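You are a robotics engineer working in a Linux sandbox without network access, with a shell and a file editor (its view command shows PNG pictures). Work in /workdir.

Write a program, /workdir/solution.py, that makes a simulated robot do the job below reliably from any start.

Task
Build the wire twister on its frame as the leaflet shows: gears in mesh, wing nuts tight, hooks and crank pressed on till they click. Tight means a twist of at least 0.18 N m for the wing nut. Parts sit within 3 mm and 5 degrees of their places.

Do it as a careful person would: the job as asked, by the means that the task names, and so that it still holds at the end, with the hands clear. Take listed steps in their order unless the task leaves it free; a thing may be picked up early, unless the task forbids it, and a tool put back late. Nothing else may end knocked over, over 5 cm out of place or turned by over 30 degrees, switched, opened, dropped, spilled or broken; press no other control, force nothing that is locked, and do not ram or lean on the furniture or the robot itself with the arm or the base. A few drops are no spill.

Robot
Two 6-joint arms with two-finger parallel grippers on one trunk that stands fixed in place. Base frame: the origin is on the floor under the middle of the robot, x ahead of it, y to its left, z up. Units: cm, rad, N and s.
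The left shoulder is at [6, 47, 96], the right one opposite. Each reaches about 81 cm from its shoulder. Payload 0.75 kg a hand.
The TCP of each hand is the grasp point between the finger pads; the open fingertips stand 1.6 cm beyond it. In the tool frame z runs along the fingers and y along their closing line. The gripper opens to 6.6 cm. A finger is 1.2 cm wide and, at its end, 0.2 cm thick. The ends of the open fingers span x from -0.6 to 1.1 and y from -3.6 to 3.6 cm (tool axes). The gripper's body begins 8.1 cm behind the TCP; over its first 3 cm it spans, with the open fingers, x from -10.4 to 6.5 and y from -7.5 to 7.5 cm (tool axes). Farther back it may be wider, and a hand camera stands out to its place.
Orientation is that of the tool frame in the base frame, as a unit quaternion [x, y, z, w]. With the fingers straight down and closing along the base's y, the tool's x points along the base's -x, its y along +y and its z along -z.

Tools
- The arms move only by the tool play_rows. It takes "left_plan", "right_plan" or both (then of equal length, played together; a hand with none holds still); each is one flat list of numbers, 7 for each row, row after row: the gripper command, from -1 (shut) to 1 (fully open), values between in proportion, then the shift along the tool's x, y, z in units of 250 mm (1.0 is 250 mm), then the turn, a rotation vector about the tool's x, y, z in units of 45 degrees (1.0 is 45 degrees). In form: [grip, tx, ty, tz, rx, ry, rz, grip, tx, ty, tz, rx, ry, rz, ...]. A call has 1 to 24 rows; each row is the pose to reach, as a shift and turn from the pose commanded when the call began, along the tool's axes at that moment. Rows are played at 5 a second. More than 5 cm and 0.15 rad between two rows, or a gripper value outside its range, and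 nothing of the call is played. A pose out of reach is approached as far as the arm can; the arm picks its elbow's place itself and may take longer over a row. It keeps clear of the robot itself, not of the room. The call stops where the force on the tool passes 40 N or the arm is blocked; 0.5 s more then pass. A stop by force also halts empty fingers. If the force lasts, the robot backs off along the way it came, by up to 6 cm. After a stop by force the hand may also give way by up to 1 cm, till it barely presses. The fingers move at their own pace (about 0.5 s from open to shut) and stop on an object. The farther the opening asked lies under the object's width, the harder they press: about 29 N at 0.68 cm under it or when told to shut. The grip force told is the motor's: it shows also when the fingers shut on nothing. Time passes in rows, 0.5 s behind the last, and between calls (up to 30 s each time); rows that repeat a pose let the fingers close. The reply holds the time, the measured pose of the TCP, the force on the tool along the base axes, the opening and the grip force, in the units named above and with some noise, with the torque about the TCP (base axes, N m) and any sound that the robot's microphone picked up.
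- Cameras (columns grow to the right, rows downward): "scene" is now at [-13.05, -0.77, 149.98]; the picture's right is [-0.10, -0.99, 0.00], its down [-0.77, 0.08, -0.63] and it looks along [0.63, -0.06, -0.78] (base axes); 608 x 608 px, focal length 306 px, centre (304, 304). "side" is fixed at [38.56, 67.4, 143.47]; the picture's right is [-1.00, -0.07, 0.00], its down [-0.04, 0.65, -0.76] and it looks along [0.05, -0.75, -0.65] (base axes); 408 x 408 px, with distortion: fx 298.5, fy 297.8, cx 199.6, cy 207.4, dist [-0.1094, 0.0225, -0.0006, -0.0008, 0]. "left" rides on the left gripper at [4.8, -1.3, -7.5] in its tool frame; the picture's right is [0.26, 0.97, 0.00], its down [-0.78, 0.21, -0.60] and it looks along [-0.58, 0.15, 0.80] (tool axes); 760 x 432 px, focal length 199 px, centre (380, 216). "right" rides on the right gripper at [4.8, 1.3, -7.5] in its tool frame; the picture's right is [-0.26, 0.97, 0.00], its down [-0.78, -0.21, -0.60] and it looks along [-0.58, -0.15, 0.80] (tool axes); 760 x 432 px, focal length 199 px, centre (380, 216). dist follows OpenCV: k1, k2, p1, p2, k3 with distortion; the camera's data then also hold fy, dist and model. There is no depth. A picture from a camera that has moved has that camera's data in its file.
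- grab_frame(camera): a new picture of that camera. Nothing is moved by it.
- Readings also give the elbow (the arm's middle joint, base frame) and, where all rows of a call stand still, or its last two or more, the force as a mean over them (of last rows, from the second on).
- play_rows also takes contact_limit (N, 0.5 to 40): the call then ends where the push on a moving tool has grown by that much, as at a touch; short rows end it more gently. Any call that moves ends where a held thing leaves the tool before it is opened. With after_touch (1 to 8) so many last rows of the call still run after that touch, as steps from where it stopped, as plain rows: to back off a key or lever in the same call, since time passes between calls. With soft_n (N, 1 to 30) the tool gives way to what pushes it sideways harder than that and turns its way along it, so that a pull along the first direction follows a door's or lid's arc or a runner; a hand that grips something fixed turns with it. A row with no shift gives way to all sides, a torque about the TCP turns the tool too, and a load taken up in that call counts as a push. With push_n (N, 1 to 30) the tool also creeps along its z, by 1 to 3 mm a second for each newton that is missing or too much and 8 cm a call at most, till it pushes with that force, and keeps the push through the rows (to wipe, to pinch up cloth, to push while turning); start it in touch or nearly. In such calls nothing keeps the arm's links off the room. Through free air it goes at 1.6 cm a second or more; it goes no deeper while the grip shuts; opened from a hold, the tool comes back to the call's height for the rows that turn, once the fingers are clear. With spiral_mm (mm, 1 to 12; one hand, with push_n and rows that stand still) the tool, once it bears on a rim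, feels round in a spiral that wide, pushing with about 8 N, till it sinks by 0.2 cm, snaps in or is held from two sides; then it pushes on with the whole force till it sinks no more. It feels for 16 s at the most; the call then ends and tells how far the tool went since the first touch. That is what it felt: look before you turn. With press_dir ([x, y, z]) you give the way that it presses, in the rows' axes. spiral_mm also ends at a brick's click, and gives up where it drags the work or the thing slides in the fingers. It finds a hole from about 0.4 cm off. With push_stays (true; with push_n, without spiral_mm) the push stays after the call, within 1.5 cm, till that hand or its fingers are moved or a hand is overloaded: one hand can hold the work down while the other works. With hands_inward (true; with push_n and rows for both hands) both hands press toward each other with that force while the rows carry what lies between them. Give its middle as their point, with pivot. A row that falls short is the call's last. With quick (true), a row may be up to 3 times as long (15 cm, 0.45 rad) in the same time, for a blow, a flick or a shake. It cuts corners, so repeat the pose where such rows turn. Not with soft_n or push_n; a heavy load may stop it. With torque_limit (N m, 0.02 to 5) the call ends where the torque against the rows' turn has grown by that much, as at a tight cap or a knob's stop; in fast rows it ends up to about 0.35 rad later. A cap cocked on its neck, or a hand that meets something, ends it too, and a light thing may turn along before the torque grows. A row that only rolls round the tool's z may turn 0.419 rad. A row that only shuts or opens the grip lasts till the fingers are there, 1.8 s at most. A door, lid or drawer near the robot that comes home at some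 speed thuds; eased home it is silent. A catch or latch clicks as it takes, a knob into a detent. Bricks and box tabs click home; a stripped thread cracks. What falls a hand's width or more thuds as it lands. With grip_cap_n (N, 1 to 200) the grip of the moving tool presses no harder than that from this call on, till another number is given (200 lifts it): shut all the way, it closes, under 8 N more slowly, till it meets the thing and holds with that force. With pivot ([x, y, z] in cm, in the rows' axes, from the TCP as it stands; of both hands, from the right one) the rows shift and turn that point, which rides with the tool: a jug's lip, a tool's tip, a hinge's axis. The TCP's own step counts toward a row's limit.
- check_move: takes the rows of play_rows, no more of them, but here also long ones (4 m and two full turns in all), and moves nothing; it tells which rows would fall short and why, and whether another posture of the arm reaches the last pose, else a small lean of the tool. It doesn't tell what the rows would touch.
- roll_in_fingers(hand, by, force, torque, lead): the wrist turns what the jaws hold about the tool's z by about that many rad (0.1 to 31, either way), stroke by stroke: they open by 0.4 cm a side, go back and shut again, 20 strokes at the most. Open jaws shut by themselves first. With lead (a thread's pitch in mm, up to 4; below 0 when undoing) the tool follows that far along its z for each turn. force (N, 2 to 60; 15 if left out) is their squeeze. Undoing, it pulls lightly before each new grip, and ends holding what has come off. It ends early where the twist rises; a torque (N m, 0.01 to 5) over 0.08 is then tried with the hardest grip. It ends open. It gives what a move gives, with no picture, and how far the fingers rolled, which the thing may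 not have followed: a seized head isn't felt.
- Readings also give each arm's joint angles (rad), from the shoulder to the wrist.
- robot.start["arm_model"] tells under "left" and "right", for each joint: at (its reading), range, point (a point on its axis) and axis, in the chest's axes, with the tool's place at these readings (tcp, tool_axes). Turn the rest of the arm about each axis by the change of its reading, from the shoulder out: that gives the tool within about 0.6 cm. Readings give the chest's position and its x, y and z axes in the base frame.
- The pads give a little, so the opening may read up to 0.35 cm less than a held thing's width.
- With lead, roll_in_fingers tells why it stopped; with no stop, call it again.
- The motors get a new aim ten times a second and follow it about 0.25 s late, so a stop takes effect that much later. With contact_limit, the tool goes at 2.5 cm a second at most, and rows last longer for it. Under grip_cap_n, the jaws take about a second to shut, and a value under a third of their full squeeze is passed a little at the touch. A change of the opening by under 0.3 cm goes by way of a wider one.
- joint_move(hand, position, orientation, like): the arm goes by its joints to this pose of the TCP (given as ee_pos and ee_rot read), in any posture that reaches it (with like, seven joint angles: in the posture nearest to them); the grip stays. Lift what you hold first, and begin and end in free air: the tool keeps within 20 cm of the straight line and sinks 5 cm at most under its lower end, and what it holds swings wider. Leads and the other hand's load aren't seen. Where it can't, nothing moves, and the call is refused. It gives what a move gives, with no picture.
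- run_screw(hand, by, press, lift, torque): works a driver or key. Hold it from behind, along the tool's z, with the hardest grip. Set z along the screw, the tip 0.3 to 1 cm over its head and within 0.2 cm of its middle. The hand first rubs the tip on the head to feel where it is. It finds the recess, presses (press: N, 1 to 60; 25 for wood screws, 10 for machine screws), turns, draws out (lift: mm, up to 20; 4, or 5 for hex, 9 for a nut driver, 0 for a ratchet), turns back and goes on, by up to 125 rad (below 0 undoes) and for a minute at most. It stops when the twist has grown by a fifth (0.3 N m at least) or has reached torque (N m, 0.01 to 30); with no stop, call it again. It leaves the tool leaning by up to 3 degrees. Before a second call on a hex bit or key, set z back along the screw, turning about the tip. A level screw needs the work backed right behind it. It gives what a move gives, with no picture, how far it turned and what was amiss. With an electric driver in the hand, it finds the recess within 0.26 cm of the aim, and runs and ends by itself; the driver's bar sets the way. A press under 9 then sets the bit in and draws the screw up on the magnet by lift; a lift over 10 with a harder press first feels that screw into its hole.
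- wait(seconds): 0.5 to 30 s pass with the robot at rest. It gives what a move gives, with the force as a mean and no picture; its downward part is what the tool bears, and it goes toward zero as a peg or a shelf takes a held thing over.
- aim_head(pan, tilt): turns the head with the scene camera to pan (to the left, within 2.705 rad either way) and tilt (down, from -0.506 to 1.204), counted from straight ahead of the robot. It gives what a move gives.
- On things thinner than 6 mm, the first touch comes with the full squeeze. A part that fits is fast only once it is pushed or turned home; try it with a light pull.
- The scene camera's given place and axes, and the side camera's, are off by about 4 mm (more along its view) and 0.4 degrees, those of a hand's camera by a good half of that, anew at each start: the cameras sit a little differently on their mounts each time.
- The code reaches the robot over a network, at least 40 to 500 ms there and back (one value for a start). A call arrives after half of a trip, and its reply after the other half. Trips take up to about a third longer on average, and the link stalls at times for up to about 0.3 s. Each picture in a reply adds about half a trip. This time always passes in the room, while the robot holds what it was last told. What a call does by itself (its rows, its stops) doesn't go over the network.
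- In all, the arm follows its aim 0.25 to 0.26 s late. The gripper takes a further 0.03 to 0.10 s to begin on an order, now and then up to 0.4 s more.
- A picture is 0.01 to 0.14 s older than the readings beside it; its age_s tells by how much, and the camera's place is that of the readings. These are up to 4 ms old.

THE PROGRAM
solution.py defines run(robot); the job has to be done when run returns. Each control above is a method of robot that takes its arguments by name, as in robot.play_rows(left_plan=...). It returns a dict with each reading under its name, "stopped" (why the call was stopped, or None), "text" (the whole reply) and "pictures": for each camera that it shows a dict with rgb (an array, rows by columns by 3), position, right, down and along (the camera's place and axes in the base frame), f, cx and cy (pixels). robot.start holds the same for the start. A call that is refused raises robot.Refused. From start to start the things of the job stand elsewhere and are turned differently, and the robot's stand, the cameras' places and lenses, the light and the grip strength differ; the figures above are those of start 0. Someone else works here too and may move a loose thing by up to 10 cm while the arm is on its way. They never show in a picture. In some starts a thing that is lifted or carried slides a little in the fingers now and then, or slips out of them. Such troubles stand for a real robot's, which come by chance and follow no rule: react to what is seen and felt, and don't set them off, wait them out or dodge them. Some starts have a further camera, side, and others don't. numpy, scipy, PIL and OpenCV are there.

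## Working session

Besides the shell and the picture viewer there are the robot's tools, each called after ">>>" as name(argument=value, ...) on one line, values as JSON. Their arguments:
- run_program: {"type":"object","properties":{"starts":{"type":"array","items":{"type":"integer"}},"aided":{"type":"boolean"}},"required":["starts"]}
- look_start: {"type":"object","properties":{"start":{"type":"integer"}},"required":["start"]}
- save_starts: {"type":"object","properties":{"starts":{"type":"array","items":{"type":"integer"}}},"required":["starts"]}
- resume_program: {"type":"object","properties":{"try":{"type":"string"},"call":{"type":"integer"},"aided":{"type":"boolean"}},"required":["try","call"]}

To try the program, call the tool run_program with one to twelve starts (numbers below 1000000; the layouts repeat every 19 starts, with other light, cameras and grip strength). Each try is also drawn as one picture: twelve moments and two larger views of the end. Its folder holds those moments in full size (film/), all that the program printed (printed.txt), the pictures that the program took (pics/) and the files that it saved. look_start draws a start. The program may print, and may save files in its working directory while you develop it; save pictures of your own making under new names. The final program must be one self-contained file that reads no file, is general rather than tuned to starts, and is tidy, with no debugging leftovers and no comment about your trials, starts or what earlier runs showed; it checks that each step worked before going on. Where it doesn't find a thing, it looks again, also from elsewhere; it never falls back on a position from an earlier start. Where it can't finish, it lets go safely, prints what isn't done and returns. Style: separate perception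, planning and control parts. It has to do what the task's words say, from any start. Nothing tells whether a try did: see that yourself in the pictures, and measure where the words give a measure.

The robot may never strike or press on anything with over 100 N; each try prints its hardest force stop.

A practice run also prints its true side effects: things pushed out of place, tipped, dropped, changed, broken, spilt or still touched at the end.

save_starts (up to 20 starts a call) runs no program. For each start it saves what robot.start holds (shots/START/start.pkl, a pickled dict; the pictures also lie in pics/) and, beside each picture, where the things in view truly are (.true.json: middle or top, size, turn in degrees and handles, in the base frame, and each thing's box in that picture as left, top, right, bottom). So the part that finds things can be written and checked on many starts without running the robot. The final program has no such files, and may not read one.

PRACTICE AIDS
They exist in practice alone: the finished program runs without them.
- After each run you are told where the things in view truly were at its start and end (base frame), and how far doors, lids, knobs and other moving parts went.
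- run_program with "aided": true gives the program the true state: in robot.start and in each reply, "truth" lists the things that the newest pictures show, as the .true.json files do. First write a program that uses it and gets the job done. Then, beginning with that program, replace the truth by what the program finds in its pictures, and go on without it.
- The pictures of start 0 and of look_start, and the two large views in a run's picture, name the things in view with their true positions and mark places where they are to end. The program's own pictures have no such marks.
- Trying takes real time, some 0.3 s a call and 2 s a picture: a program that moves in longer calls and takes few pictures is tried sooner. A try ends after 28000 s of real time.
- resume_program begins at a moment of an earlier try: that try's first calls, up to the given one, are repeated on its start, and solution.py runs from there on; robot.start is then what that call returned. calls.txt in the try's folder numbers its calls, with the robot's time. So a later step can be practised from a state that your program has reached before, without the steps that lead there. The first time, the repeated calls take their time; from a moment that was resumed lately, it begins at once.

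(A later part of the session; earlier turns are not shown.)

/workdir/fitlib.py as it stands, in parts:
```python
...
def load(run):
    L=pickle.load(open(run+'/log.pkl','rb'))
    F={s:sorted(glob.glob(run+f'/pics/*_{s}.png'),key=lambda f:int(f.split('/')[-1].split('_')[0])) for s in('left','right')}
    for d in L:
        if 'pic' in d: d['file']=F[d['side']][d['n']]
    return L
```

```bash
cd /workdir; cat dev.py; cat res.sh lg.sh ov.py off.py ds.py; ls; ls runs | tail -30
```

```text
# ---------------- development hooks (not part of the final program) ----------------
import resource as _res, pickle as _pk, traceback as _tb, time as _time
np.set_printoptions(precision=2, suppress=True, linewidth=220)
_LOG = open("log.txt", "w"); _N = [0, 0]; _JOB = []; _SHOTS = []; _MOVES = []; _TRUTH = []; _ALL = []; RESUME = None; STOP = 99
def _fmt(a):
    if isinstance(a, np.ndarray) and a.shape == (6,): return "[%.1f %.1f %.1f mm %.1f %.1f %.1f deg]" % (*(a[:3] * 10), *(a[3:] / DEG))
    if isinstance(a, (float, np.floating)): return "%.2f" % a
    if isinstance(a, (list, tuple)): return "(" + " ".join(map(_fmt, a)) + ")"
    return str(a)
def note(*a, draw=None):
    tag = ""
    if draw is not None:
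        shape, view, place = draw; _N[1] += 1; tag = " #%d" % _N[1]
        uv, _ = view.normals(*seen_contour(shape, inverse(view.camera) @ place))
        h = int(np.clip(np.abs(uv - np.median(uv, 0)).max() + 16, 40, 160)); c = np.clip(np.median(uv, 0), 0, view.image.shape[1::-1]).round().astype(int); o = c - h; s = 240 / (2 * h)
        im = cv2.copyMakeBorder(np.clip(view.image, 0, 255).astype("u1")[..., ::-1], 200, 200, 200, 200, 0)[o[1] + 200:o[1] + 200 + 2 * h, o[0] + 200:o[0] + 200 + 2 * h]
        im = cv2.resize((255 * (im / 255.) ** .8).astype("u1"), (240, 240), interpolation=cv2.INTER_CUBIC)
        for p, ok in zip(uv, view.shows(uv)):
            x, y = ((p - o) * s).astype(int)
            if 0 <= x < 240 and 0 <= y < 240: im[y:y + 2, x:x + 1] = (255, 0, 255) if ok else (255, 255, 0)
        im = im[::-1, ::-1].copy(); cv2.putText(im, "%d %s" % (_N[1], a[0]), (2, 12), 0, .42, (0, 255, 255), 1); cv2.imwrite("d%03d.png" % _N[1], im)
        _SHOTS.append(dict(n=_N[1], tag=a[0], shape=shape.name, place=place, camera=view.camera, call=getattr(view, "call", None), side=getattr(view, "side", None), opening=getattr(view, "opening", None)))
        near = [t for t in _TRUTH if "centre" in t and np.linalg.norm(np.array(t["centre"][:2]) - place[:2, 3]) < 2 and shape.name.split()[-1] in t["name"]]
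        if near: t = near[0]; tag += " T(%.1f %.1f %.1f mm yaw %.0f tilt %s)" % (*(10 * (np.r_[t["centre"][:2], t["foot_top_z"][0]] - place[:3, 3])), wrap(t["yaw"] * DEG - yaw_of(place), shape.period or 1e-6) / DEG, t["tilt"])
    _LOG.write("c%d " % _N[0] + " ".join(map(_fmt, a)) + tag + "\n"); _LOG.flush()
class _Counted:
    def __init__(s, r): s._r = r; s.start = r.start; s.Refused = r.Refused
    def __getattr__(s, k):
        f = getattr(s._r, k)
        def g(**kw):
            _N[0] += 1; r = f(**kw)
            extra = [l for l in r.get("text", "").split("\n") if l and not l.startswith(("left_", "right_", "chest", "head", "time", "truth", "stops so far")) and "joints allow" not in l and k != "grab_frame"]
            if r.get("truth"):
                _TRUTH[:] = r["truth"]; _ALL.append((_N[0], r["truth"]))
            if extra: note("  TEXT", k, " | ".join(extra)[:400])
            if "pictures" in r and k == "grab_frame":
                for p in r["pictures"].values(): p["call"] = _N[0]
            return r
        return g
_view = Shot.view
def _shot_view(s):
    v = _view(s); v.call, v.side, v.opening = s.picture.get("call"), s.model.side, s.opening; return v
Shot.view = _shot_view
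_trace = Arm.trace
def _tr(s, path, pushes=None, dwell=2, **k):
    q0 = solve_joints(s.side, s.read); r = _trace(s, path, pushes, dwell, **k)
    _MOVES.append(dict(call=_N[0], side=s.side, q0=q0, target=path[-1], n=len(path), q=solve_joints(s.side, s.read), heading=r[1], push=None if pushes is None else pushes[-1], lag=s.extra_lag.copy(), aim=solve_joints(s.side, s.aim), t=s.reply["time"]))
    return r
Arm.trace = _tr
_init = Job.__init__
def _jinit(s, robot): _JOB.append(s); _init(s, robot)
Job.__init__ = _jinit
import io as _io
_CONST = {id(v): k for k, v in list(globals().items()) if isinstance(v, (Kind, Shape))}; _CONST.update({id(v): 'SLOTS[%d]' % i for i, v in enumerate(SLOTS)})
_CLS = {k: v for k, v in list(globals().items()) if isinstance(v, type) and v.__module__ == Job.__module__}
class _P(_pk.Pickler):
    def persistent_id(s, o):
        if isinstance(o, _Counted): return "robot"
        if isinstance(o, type) and _CLS.get(o.__name__) is o: return o.__name__
        return _CONST.get(id(o))
def _save(job, index):
    for a in job.hands.values(): a.reply = {k: v for k, v in a.reply.items() if k != "pictures"}
    with open("ck%02d.pkl" % index, "wb") as f: _P(f).dump((_N[0], index, job.__dict__))
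    note("CHECKPOINT", index, "t=%.0f cpu=%.0f rss=%d" % (max(a.reply["time"] for a in job.hands.values()), _time.process_time(), _res.getrusage(0).ru_maxrss / 1000))
def _load(robot, blob):
    class U(_pk.Unpickler):
        def persistent_load(s, k): return robot if k == "robot" else eval(k)
    return U(_io.BytesIO(blob)).load()
def _resumed(robot):
    import base64, zlib
    _N[0], index, state = _load(robot, zlib.decompress(base64.b64decode(RESUME)))
    job = Job.__new__(Job); job.__dict__.update(state); _JOB.append(job)
    return job, index + 1
def _run(robot):
    job, first = _resumed(robot) if RESUME else (Job(robot), 0)
    try:
        for index, (step, *arguments) in enumerate(job.steps()):
            if first <= index <= STOP:
                step(*arguments); _save(job, index)
    except Setback as e: note("GAVE UP", e); print("Giving up:", e)
    if STOP == 99: job.leave()
def run(robot):
    try:
        (globals().get("experiment") or _run)(_Counted(robot))
    except Exception:
        note(_tb.format_exc()); print(_tb.format_exc()[-300:])
    finally:
        j = _JOB[0]
        _pk.dump(dict(truth=_ALL, shots=_SHOTS, moves=_MOVES, frame=j.bench.frame, models={k: (a.model.errors, a.model.mounts) for k, a in j.hands.items()}), open("dev.pkl", "wb"))

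def brief(arm, look=True):
    if not look: return ""
    arm.shoot(); near = arm.tool[:2, 3]
    return " ".join("%s %s %s z%s" % (n, t["centre"][:2], t["yaw"], t["foot_top_z"][0]) for n, r in (("nut", 4), ("cover", 14)) for t in _TRUTH if n in t["name"] and np.linalg.norm(np.array(t["centre"][:2]) - near) < r)
#!/bin/bash
# ./res.sh RUN INDEX [STOP] [extra files]: builds solution.py to resume after checkpoint INDEX of RUN; prints the call number
cd /workdir; run=$1; i=$(printf %02d $2); stop=${3:-99}; shift; shift; shift
python3 -c "
import base64,zlib
print('RESUME = %r; STOP = $stop'%base64.b64encode(zlib.compress(open('runs/$run/ck$i.pkl','rb').read())).decode())" > /tmp/resume_blob.py
./build.sh dev.py /tmp/resume_blob.py "$@"; grep "CHECKPOINT $((10#$i))\b" runs/$run/log.txt
#!/bin/bash
# ./lg.sh RUN [from-call] [to-call]: compact log
awk -v a=${2:-0} -v b=${3:-99999} '{n=substr($1,2)+0; if ($1 !~ /^c[0-9]+$/ || (n>=a && n<=b)) print}' /workdir/runs/$1/log.txt | grep -v "stock" | sed 's/ -\?0\.[0-3] -\?0\.[0-3] -\?0\.[0-3] deg//g; s/ mm\]/]/g; s/ mm yaw -\?0 tilt 0//; s/  */ /g; s/-0\.0\b/0/g; s/\b0\./\./g' | cut -c1-220
"""ov.py RUN:n,n ... -> montage of dev overlays; pic(run,call) = file of the picture of that call"""
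import sys,glob,cv2,os
from mont import mont
def pics(run):
    calls=[l.split() for l in open(f'/workdir/runs/{run}/calls.txt') if l[0].isdigit()]
    g=[int(l[0]) for l in calls if 'grab_frame' in ' '.join(l)]
    fs=[f for f in sorted(glob.glob(f'/workdir/runs/{run}/pics/*.png'),key=lambda f:int(os.path.basename(f).split('_')[0])) if not os.path.basename(f).startswith('000')]
    return dict(zip(g,fs))
if __name__=='__main__':
    ims=[]
    for a in sys.argv[2:]:
        r,n=a.split(':');r=r.replace('_','_start') if 'start' not in r else r
        for k in n.split(','):
            if k[0]=='c': ims.append(cv2.imread(pics(r)[int(k[1:])])[::-1,::-1].copy())
            else: ims.append(cv2.imread(f'/workdir/runs/{r}/d{int(k):03d}.png'))
    mont(ims,'/workdir/v/a.png',int(sys.argv[1]),flip=False)
"""offline helpers"""
import sys,pickle,glob,time;sys.path.insert(0,'/workdir')
from lib import *
from mont import mont,zoom
np.set_printoptions(precision=2,suppress=True,linewidth=200)
def old_log(run):
    L=pickle.load(open(f'/workdir/runs/{run}/log.pkl','rb'))
    F={s:sorted(glob.glob(f'/workdir/runs/{run}/pics/*_{s}.png'),key=lambda f:int(f.split('/')[-1].split('_')[0])) for s in('left','right')}
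    out=[]
    for d in L:
        if 'pic' in d:
            s=d['side'];d['file']=F[s][d['n']];d['pic']['rgb']=cv2.imread(d['file'])[...,::-1]
            d['q']=np.array(d[s+'_joint angles'])[[0,1,3,4,5,6]]*JOINT_SIGNS[s]
            d['read']=pose(d[s+'_ee_pos'],Rotation.from_quat(d[s+'_ee_rot']).as_matrix());d['given']=camera_pose(d['pic']);d['op']=d[s+'_opening'];out.append(d)
        elif 'scene' in d: out.append(d)
    return out
def draw(view,items,half=40,s=4,centre=None,rgb=None,gamma=1,text=None,flip=True):
    """items: (shape,place in world)"""
    im=np.clip(view.image if rgb is None else rgb,0,255).astype('u1')[...,::-1]
    C=[view.normals(*seen_contour(sh,inverse(view.camera)@pl)) for sh,pl in items]
    hx,hy=(half,half) if np.isscalar(half) else half
    c=np.clip((C[0][0].mean(0) if centre is None else np.array(centre)),0,im.shape[1::-1]).round().astype(int)
    o=c-[hx,hy];P=400
    im=cv2.copyMakeBorder(im,P,P,P,P,0)[o[1]+P:o[1]+P+2*hy,o[0]+P:o[0]+P+2*hx]
    im=cv2.resize((255*(im/255.)**gamma).astype('u1'),None,fx=s,fy=s,interpolation=cv2.INTER_CUBIC)
    for uv,n in C:
        for p,ok in zip(uv,view.shows(uv)):
            cv2.circle(im,tuple(int(v) for v in np.clip((p-o)*s-.5,-99,9999).round()),1,(255,0,255) if ok else (255,255,0),-1)
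    if flip and view.image.shape[1]==760: im=im[::-1,::-1].copy()
    if text: cv2.putText(im,text,(2,12),0,.42,(0,255,255),1)
    return im
def show(ims,cols,out='/workdir/v/a.png'): mont(ims,out,cols,flip=False)
def start0_views():
    M,frame=pickle.load(open('/tmp/cal11.pkl','rb'))[0];out={}
    for run in('009','010','011'):
        for i,d in enumerate(e for e in old_log(run+'_start0') if 'pic' in e):
            d['v']=View(d['pic'],M[d['side']].camera(d['q'],d['given']));out[int(run),i]=d
    return out,M,frame
def rectify(v,c,w=2,z0=-.5,z1=4.5,s=60,axis=None,top=False,gamma=.8):
    c=np.array(c,float);d=unit(np.r_[(c-v.camera[:3,3])[:2],0]);e=np.cross(d,UP) if axis is None else np.array(axis,float)
    up=np.cross(UP,e) if top else UP
    X,Z=np.meshgrid(np.arange(-w,w,1/s),np.arange(z1,z0,-1/s));uv=v.project(c+X[...,None]*e+Z[...,None]*up).astype('f4')-.5
    im=cv2.remap(v.raw if hasattr(v,'raw') else v.image,uv,None,cv2.INTER_CUBIC);im=(255*(np.clip(im,0,255)/255)**gamma).astype('u1')[...,::-1].copy()
    for x in np.arange(np.ceil(-w*2)/2,w,.5):
        for z in np.arange(np.ceil(z0*2)/2,z1,.5): cv2.circle(im,(int((x+w)*s),int((z1-z)*s)),2 if x%1==0 and z%1==0 else 1,(0,0,255) if x and z else (255,0,255),-1)
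    for z in np.arange(np.ceil(z0),z1):cv2.putText(im,'%d'%z,(1,int((z1-z)*s)+4),0,.4,(0,255,255),1)
    return im
import json
def run_views(run):
    """the noted views of a dev run, with the fingers hidden"""
    d=pickle.load(open(f'/workdir/runs/{run}/dev.pkl','rb'));M={}
    for s,(e,m) in d['models'].items(): M[s]=ArmModel(s);M[s].errors=e;M[s].mounts=m
    calls=[l.split() for l in open(f'/workdir/runs/{run}/calls.txt') if l[0].isdigit()]
    fs=sorted(glob.glob(f'/workdir/runs/{run}/pics/*.png'),key=lambda f:int(f.split('/')[-1].split('_')[0]))
    J={f:json.load(open(f[:-3]+'json')) for f in fs};out=[]
    for s in d['shots']:
        if not s['side']: continue
        c=[f for f in fs if s['side'] in f and not f.split('/')[-1].startswith('000')]
        grabs=[int(l[0]) for l in calls if l[-1]=='grab_frame' or 'grab_frame' in l]
        allf=[f for f in fs if not f.split('/')[-1].startswith('000')]
        f=allf[len(allf)-len(grabs)+grabs.index(s['call'])]
        if s['side'] not in f: continue
        p=dict(J[f]);p['rgb']=cv2.imread(f)[...,::-1];v=View(p,s['camera'])
        v.hide([apply(inverse(M[s['side']].mount()),h) for h in hand_hulls(s['opening'])]);s['v']=v;s['file']=f;out.append(s)
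    return out,d
"""survey pictures of dev runs, with the truth of their layout"""
from off import *
import lib,io,os
def checkpoint(run,i):
    class U(pickle.Unpickler):
        def persistent_load(s,k): return None if k=='robot' else eval(k,vars(lib))
    return U(open(f'/workdir/runs/{run}/ck{i:02d}.pkl','rb')).load()[2]
NAMES={'flanged bush':BUSHES,'large gear':LARGE_GEARS,'crank gear':CRANK_GEARS,'small gear':SMALL_GEARS,'spacer sleeve':SLEEVES,'gear cover':COVERS,'wing nut':NUTS,'wire hook':HOOKS,'twister crank':CRANKS}
def layout_truth(n):
    out=[]
    for f in glob.glob(f'/workdir/shots/{n%19}/**/*.true.json',recursive=True):
        t=json.load(open(f)); t=t if isinstance(t,list) else t['things']
        for e in t:
            if 'centre' in e and not any(np.allclose(e['centre'],o['centre'],atol=.3) for o in out): out.append(e)
    return out
def hand_files(run): return [f for f in sorted(glob.glob(f'/workdir/runs/{run}/pics/*.png'),key=lambda f:int(os.path.basename(f).split('_')[0])) if ('left' in f or 'right' in f) and not os.path.basename(f).startswith('000')]
def shot_of(f,models,opening=0):
    p=json.load(open(f[:-3]+'json'));p['rgb']=cv2.imread(f)[...,::-1];side='left' if 'left' in f else 'right';m=models[side]
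    read=camera_pose(p)@inverse(m.mount()@inverse(m.mount_error()))
    return Shot(m,p,solve_joints(side,read),opening)
def survey_shots(run):
    ck=checkpoint(run,0);models={s:a.model for s,a in ck['arms'].items()};out=[]
    for f in hand_files(run)[14:]:
        s=shot_of(f,models);s.file=f
        if abs(s.tool()[2,3]-ck['bench'].table-20)>1.5: break
        out.append(s)
    return out,ck['bench']
build.sh
dev.py
devlib.py
ds.py
fitlib.py
lg.sh
lib.py
mont.py
off.py
ov.py
pics
plot.py
prog.py
res.sh
runs
shots
solution.py
src
start0
v
026_start0
027_start0
028_start0
029_start0
030_start0
031_start20
031_start21
031_start22
031_start23
031_start24
031_start25
031_start26
031_start27
031_start28
031_start29
031_start30
031_start31
032_start0
033_start32
033_start33
033_start34
033_start35
033_start36
033_start37
033_start38
033_start39
033_start40
033_start41
033_start42
033_start43
```

```bash
cd /workdir; cat /tmp/a5.py; echo ------; cat /tmp/a6.py; echo ------; cat /tmp/t8.py; echo -----; grep -n "drawn\|frame off" runs/033_start40/log.txt | head -20; grep -n "drawn\|frame off" runs/033_start42/log.txt | head -20
```

```text
import sys;sys.path.insert(0,"/workdir")
from ds import *
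import ds
def surv(run):
    ck=checkpoint(run,0);models={s:a.model for s,a in ck.get('arms',ck.get('hands')).items()};out=[]
    for f in hand_files(run)[14:20]:
        s=shot_of(f,models);s.file=f
        if abs(s.tool()[2,3]-ck['bench'].table-20)>1.5: break
        out.append(s)
    return out,ck['bench']
if __name__=='__main__':
  ims=[]
  for run in sorted(glob.glob('runs/03[13]_*')):
    run=run[5:]
    try: shots,bench=surv(run)
    except Exception as e: continue
    if len(shots)<6: continue
    G=np.stack(np.meshgrid(np.arange(80,20,-1.),np.arange(60,-60,-1.),[bench.table+.5],indexing='ij'),-1)[:,:,0]
    least=np.full(G.shape[:2],2.)
    for s in shots:
        v=s.view();uv=v.project(G);m=colour_maps(v);viv=np.max([m[k] for k in('red','blue','yellow')],0)
        least=np.where(v.shows(uv),np.minimum(least,v.sample(viv,uv)),least)
    least[least>1.5]=0
    op=cv2.morphologyEx((least>.5).astype('u1'),cv2.MORPH_OPEN,np.ones((3,3)))
    im=cv2.resize(np.dstack([least*255,least*255*(1-op),least*255]).astype('u1'),None,fx=3,fy=3,interpolation=0);cv2.putText(im,run,(130,170),0,.45,(0,255,255),1)
    cv2.line(im,(66,0),(66,200),(0,255,0));ims.append(im)
  show(ims,5)
------
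import sys;sys.path.insert(0,"/workdir")
from ds import *
import re
ims=[]
for s in (35,37,38,39,40,43):
    run=f'033_start{s}';V,d=run_views(run)
    L={int(re.search(r'#(\d+)',l).group(1)):l.strip() for l in open(f'runs/{run}/log.txt') if '#' in l}
    T=lambda v:np.array([float(x) for x in re.search(r'T\((\S+) (\S+) (\S+) mm yaw (\S+)',L[v['n']]).groups()])
    C=[v for v in V if v['shape']=='cover' and 'T(' in L[v['n']]]
    ref=T([v for v in C if v['tag']=='slot'][0])
    for v in [v for v in C if v['n']<=[v for v in C if v['tag']=='slot'][0]['n']][:4]:
        if v['tag']=='slot': continue
        view=v['v'];out=unit((v['place'][:3,3]-view.camera[:3,3])*LEVEL);e=(T(v)-ref)[:3]/10
        print(s,v['n'],v['tag'],'err out %.1f side %.1f up %.1f yaw %.0f'%(10*e@out,10*e@np.cross(UP,out),10*e[2],T(v)[3]-ref[3]),end=' | ')
        g=square_grid(.6,.06,[out,UP]);sc=edge_scores(COVER,view,v['place'],g,.8);b=g[sc.argmax()]
        print('score %.2f best %.2f at out %.1f up %.1f'%(edge_scores(COVER,view,v['place'],np.zeros((1,3)),.8)[0],sc.max(),10*b@out,10*b[2]),end=' | ')
        f=fit_place(COVER,[view],shifted(v['place'],b),[.3,.3,.3,.02,.02,.03],(4,3,2,1.5));df=difference(f,v['place']);print('fit out %.1f side %.1f up %.1f'%(10*df[:3]@out,10*df[:3]@np.cross(UP,out),10*df[2]),df[3:]/DEG,'%.2f'%edge_score(COVER,view,f))
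        if s==39 and v['n'] in(88,89): ims.append(draw(view,[(COVER,v['place'])],half=(230,120),s=2,centre=(380,130),gamma=.8))
    del V,C
show(ims,2)
------
import sys;sys.path.insert(0,'/workdir')
from ds import *
for s in range(20+int(sys.argv[1]),32,2):
    f=[f for f in sorted(glob.glob(f'/workdir/runs/031_start{s}/pics/*scene.png')) if '000_' not in f][0]
    p=json.load(open(f[:-3]+'json'));p['rgb']=cv2.imread(f)[...,::-1];t=time.time()
    F=search(FRAME,View(p,camera_pose(p)),76.6,np.inf,1,4);print('%.2f/%.0fs'%(F[0].score,time.time()-t),end=' ')
print()
R={**pickle.load(open('/tmp/sa.pkl','rb')),**pickle.load(open('/tmp/sb.pkl','rb'))}
M=[a.model for a in checkpoint('031_start22',0)['arms'].values()]
for n in range(int(sys.argv[1]),19,2):
    b=Bench();b.frame=pose((56.5,-3.5,76.6));parts=[]
    for e in layout_truth(n):
        k=NAMES[e['name']];pl=pose((*e['centre'][:2],74+k.rest),about_z(e['yaw']*DEG))
        if k is COVERS: pl=pl@pose(rotation=about_z(np.pi/2))@pose((0,1.5,0))
        if k is not HOOKS: parts.append(Part(k,pl))
    if n+19 in R: parts+=[p for p in take_stock([Part(KINDS[k],pl,sc) for i,k,pl,sc in R[n+19][0]],b) if p.kind in CLICKING]
    b.set_stock(parts);o=[];t=time.time();home=b.frame
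    for slot in SLOTS:
        k=slot.kind
        if not b.stock(k): continue
        b.frame=working_place(M,b,slot) if k is NUTS else home
        goal=b.frame@b.seat(slot);tr=best_transfer(M,b,b.stock(k),goal,k in KEYED,k.swing);tag=''
        taker,giver=sorted(M,key=lambda m:m.side!=nearer_side(goal))
        if tr is None or (k is NUTS and tr.tilt>20*DEG and tr.side==giver.side):
            spots=np.array([40.,-2,74])+square_grid(10,1.);room=gaps(spots-9*UP,np.vstack([b.pillars(),b.board()+(0,0,3,0),b.stands]))
            S=distinct([Find(f,pose(s)) for s,f in zip(spots,room) if f>max(k.radius+1,3)],3.5)
            try: first,stop=plan_relay(giver,taker,b,k,S,goal,k in KEYED)
            except Setback: o.append('NORELAY '+slot.name);break
            b.loose.remove(first.part);b.loose.append(Part(k,stop));tag='R%.0f>'%(first.tilt/DEG)
            tr=best_transfer(M,b,b.stock(k),goal,k in KEYED,k.swing)
        b.loose.remove(tr.part);b.built[slot]=Part(k,b.seat(slot))
        if tag or tr.tilt>40*DEG or tr.cost>1.8 or k in (NUTS,COVERS): o.append('%s:%s%s%.0f/%.1f'%(slot.name.replace(' wing','')[:8],tag,tr.side[0],tr.tilt/DEG,tr.cost)+(' y%.0f'%b.frame[1,3] if slot.name=='far wing nut' else ''))
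    print(n,' '.join(o),'%.0fs'%(time.time()-t))
-----
221:c498 drawn [3.5 18.6 -0.2 mm 0.6 0.0 0.3 deg] [0. 8. 0.] 2.46
223:c499 drawn [1.3 23.1 -0.3 mm 0.9 0.2 0.5 deg] [0.  6.8 0. ] 2.45
225:c500 drawn [1.5 22.7 -0.3 mm 1.3 0.4 0.3 deg] [0.   5.78 0.  ] 2.45
227:c501 drawn [1.5 23.3 -0.2 mm 1.8 1.0 0.3 deg] [0.   4.91 0.  ] 2.45
229:c502 drawn [1.3 23.7 -0.2 mm 2.0 1.1 0.2 deg] [0.   4.18 0.  ] 2.45
231:c503 drawn [1.8 22.9 -0.3 mm 2.1 1.1 0.3 deg] [0.   3.55 0.  ] 2.45
233:c504 drawn [1.8 22.6 -0.3 mm 2.1 1.0 0.4 deg] [0.   3.02 0.  ] 2.45
235:c505 drawn [1.8 23.0 -0.4 mm 2.1 0.9 0.6 deg] [0.   2.56 0.  ] 2.41
237:c506 drawn [1.8 23.0 -0.5 mm 2.1 0.9 0.5 deg] [0.   2.18 0.  ] 2.41
239:c507 drawn [2.3 22.7 -0.4 mm 2.1 1.0 0.6 deg] [0.   1.85 0.  ] 2.41
241:c508 drawn [2.2 23.3 -0.7 mm 2.1 1.0 0.6 deg] [0.   1.57 0.  ] 2.41
243:c509 drawn [2.3 23.3 -0.7 mm 2.4 1.2 0.7 deg] [0.   1.34 0.  ] 2.41
245:c514 frame off its goal [-10.3 -164.8 -0.0 mm 0.0 0.0 1.6 deg]
251:c525 drawn [6.0 13.2 -0.7 mm 0.5 0.1 0.6 deg] [0.5  7.98 0.  ] 2.44
253:c526 drawn [2.6 23.5 -0.7 mm 1.3 0.4 0.6 deg] [0.42 6.79 0.  ] 2.44
255:c527 drawn [2.4 23.5 -0.3 mm 1.7 0.8 0.5 deg] [0.36 5.77 0.  ] 2.44
257:c528 drawn [2.9 23.5 -0.4 mm 2.1 1.1 0.5 deg] [0.31 4.9  0.  ] 2.44
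259:c529 drawn [2.9 23.4 -0.5 mm 2.5 1.3 0.4 deg] [0.26 4.17 0.  ] 2.42
261:c530 drawn [3.0 22.7 -0.5 mm 2.3 1.1 0.6 deg] [0.22 3.54 0.  ] 2.41
263:c531 drawn [3.1 23.3 -0.6 mm 2.2 1.0 0.6 deg] [0.19 3.01 0.  ] 2.41
262:c625 drawn [7.2 8.1 -0.4 mm 0.3 0.2 0.6 deg] [0. 8. 0.] 2.45
263:c626 drawn [8.8 12.7 -0.4 mm 0.2 0.2 1.4 deg] [0.58 8.65 0.  ] 2.44
264:c627 drawn [5.2 7.4 -0.6 mm 0.3 0.3 1.0 deg] [1.28 9.66 0.  ] 2.40
265:c628 drawn [2.1 5.5 -0.8 mm 0.2 0.4 0.6 deg] [ 1.7  10.26  0.  ] 2.40
266:c629 drawn [1.6 5.5 -1.0 mm 0.3 0.7 0.2 deg] [ 1.87 10.7   0.  ] 2.39
267:c630 drawn [-4.2 -2.7 -1.4 mm 0.1 0.3 -0.8 deg] [ 2.   11.14  0.  ] 2.42
269:c635 frame off its goal [5.4 -5.0 0.0 mm 0.0 -0.0 -0.1 deg]
298:c785 drawn [-5.6 -7.8 -0.0 mm 0.2 -0.1 -1.3 deg] [-0.34 -7.99  0.  ] 2.42
299:c786 drawn [-6.5 -8.3 -0.6 mm 0.4 0.1 -1.8 deg] [-0.79 -8.62  0.  ] 2.42
300:c787 drawn [-1.0 0.5 -1.1 mm 0.5 0.3 -0.5 deg] [-1.31 -9.28  0.  ] 2.42
301:c788 drawn [-0.3 0.6 -0.8 mm 0.3 -0.0 -0.6 deg] [-1.39 -9.24  0.  ] 2.42
302:c789 drawn [-2.2 0.4 -1.3 mm 0.4 -0.0 -0.6 deg] [-1.42 -9.2   0.  ] 2.42
303:c790 drawn [-3.5 -0.8 -1.4 mm 0.5 0.2 -0.7 deg] [-1.59 -9.17  0.  ] 2.42
305:c795 frame off its goal [2.0 4.5 0.0 mm 0.0 -0.0 -2.0 deg]
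```

```bash
cd /workdir; sed -n 219,226p runs/033_start40/log.txt | cut -c1-330; python3 - <<'E'
import pickle,numpy as np
np.set_printoptions(precision=1,suppress=True,linewidth=200)
for run,cs in (('033_start40',(497,498,499)),('033_start42',(624,625,626,627,630,785,786))):
    d=pickle.load(open(f'runs/{run}/dev.pkl','rb'))
    for m in d['moves']:
        if m['call'] in cs: print(run[-2:],m['call'],'q0',m['q0'].round(2).tolist(),'aim-q',1000*(m['aim']-m['q']),'tgt-q',1000*(m['target']-m['q']),'head',m['heading'],'lag',1000*m['lag'][:,1:3].ravel())
E
```

```text
c497 closed 2.43 [-0.2 0.6 -1.4 mm 0.2 0.1 0.1 deg] [1.56 0.03 2.61]
c498   TEXT play_rows stopped in row 4 (left hand): the force on the tool passed its limit at 40 N (the readings are from after the stop); the commanded pose is now the measured one
c498 drawn [3.5 18.6 -0.2 mm 0.6 0.0 0.3 deg] [0. 8. 0.] 2.46
c499   TEXT play_rows stopped in row 4 (left hand): the force on the tool passed its limit at 40 N (the readings are from after the stop); the commanded pose is now the measured one
c499 drawn [1.3 23.1 -0.3 mm 0.9 0.2 0.5 deg] [0.  6.8 0. ] 2.45
c500   TEXT play_rows stopped in row 3 (left hand): the force on the tool passed its limit at 40 N (the readings are from after the stop); the commanded pose is now the measured one
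c500 drawn [1.5 22.7 -0.3 mm 1.3 0.4 0.3 deg] [0.   5.78 0.  ] 2.45
c501   TEXT play_rows stopped in row 3 (left hand): the force on the tool passed its limit at 40 N (the readings are from after the stop); the commanded pose is now the measured one
40 498 q0 [-0.74, 1.1, 0.72, -0.26, 0.66, 0.34] aim-q [  0.  -25.6  -7.9  -0.8  -2.9   0. ] tgt-q [ 25.3 -46.3  90.  -33.2 -29.1  54.4] head [ 1. -1.  1. -1. -1.  1.] lag [ 1.  -7.   6.2 -3.6]
40 499 q0 [-0.73, 1.06, 0.81, -0.3, 0.61, 0.38] aim-q [ -0.  -25.5  -7.9  -0.8  -2.9  -0. ] tgt-q [ 27.4 -63.9 122.7 -34.9 -38.1  58.5] head [ 1. -1.  1. -1. -1.  1.] lag [ 1.  -7.   6.2 -3.6]
42 625 q0 [-0.75, 1.07, 0.77, -0.24, 0.62, 0.41] aim-q [ 72.8 -52.3 -13.4   3.5   1.3   8.1] tgt-q [16.2  2.6 -6.7  2.2 10.7  2.2] head [ 1. -1.  1. -1. -1.  1.] lag [ 1.4 -2.   0.2  1.5]
42 626 q0 [-0.73, 0.99, 0.94, -0.3, 0.54, 0.5] aim-q [ 86.6 -59.1   3.7   6.3 -11.7   0.7] tgt-q [22.1 -5.4 10.   4.7 -0.4 -5.2] head [ 1. -1.  1. -1. -1.  1.] lag [ 1.4 -2.   0.2  1.5]
42 627 q0 [-0.7, 0.93, 1.05, -0.37, 0.5, 0.6] aim-q [ 88.2 -52.3  -7.3  14.2  -7.7  -9.7] tgt-q [ 13.1   0.2  -1.4  11.9   6.2 -15.7] head [ 1. -1.  1. -1. -1.  1.] lag [ 1.4 -2.   0.2  1.5]
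42 630 q0 [-0.58, 0.78, 1.35, -0.61, 0.4, 0.93] aim-q [ 82.1 -49.8  -0.9  -7.3  -9.8  18.7] tgt-q [-5.2 -0.4  4.3 -8.5  6.2 12.8] head [ 1. -1.  1. -1.  1.  1.] lag [ 1.4 -2.   0.2  1.5]
42 785 q0 [-0.52, 0.75, 1.4, -0.66, 0.41, 1.0] aim-q [-73.5 -20.  -32.5  -9.8  -3.1   2.7] tgt-q [-15.1   0.9  -2.9   4.9   4.4   3.1] head [-1.  1. -1.  1.  1. -1.] lag [ 3.4 -3.7  1.4  2.7]
42 786 q0 [-0.55, 0.79, 1.34, -0.59, 0.42, 0.89] aim-q [-79.2 -17.5 -39.1 -16.1   5.3  12.9] tgt-q [-14.4   4.   -9.1  -0.5  15.2  13.2] head [-1.  1. -1.  1.  1. -1.] lag [ 3.4 -3.7  1.4  2.7]
```

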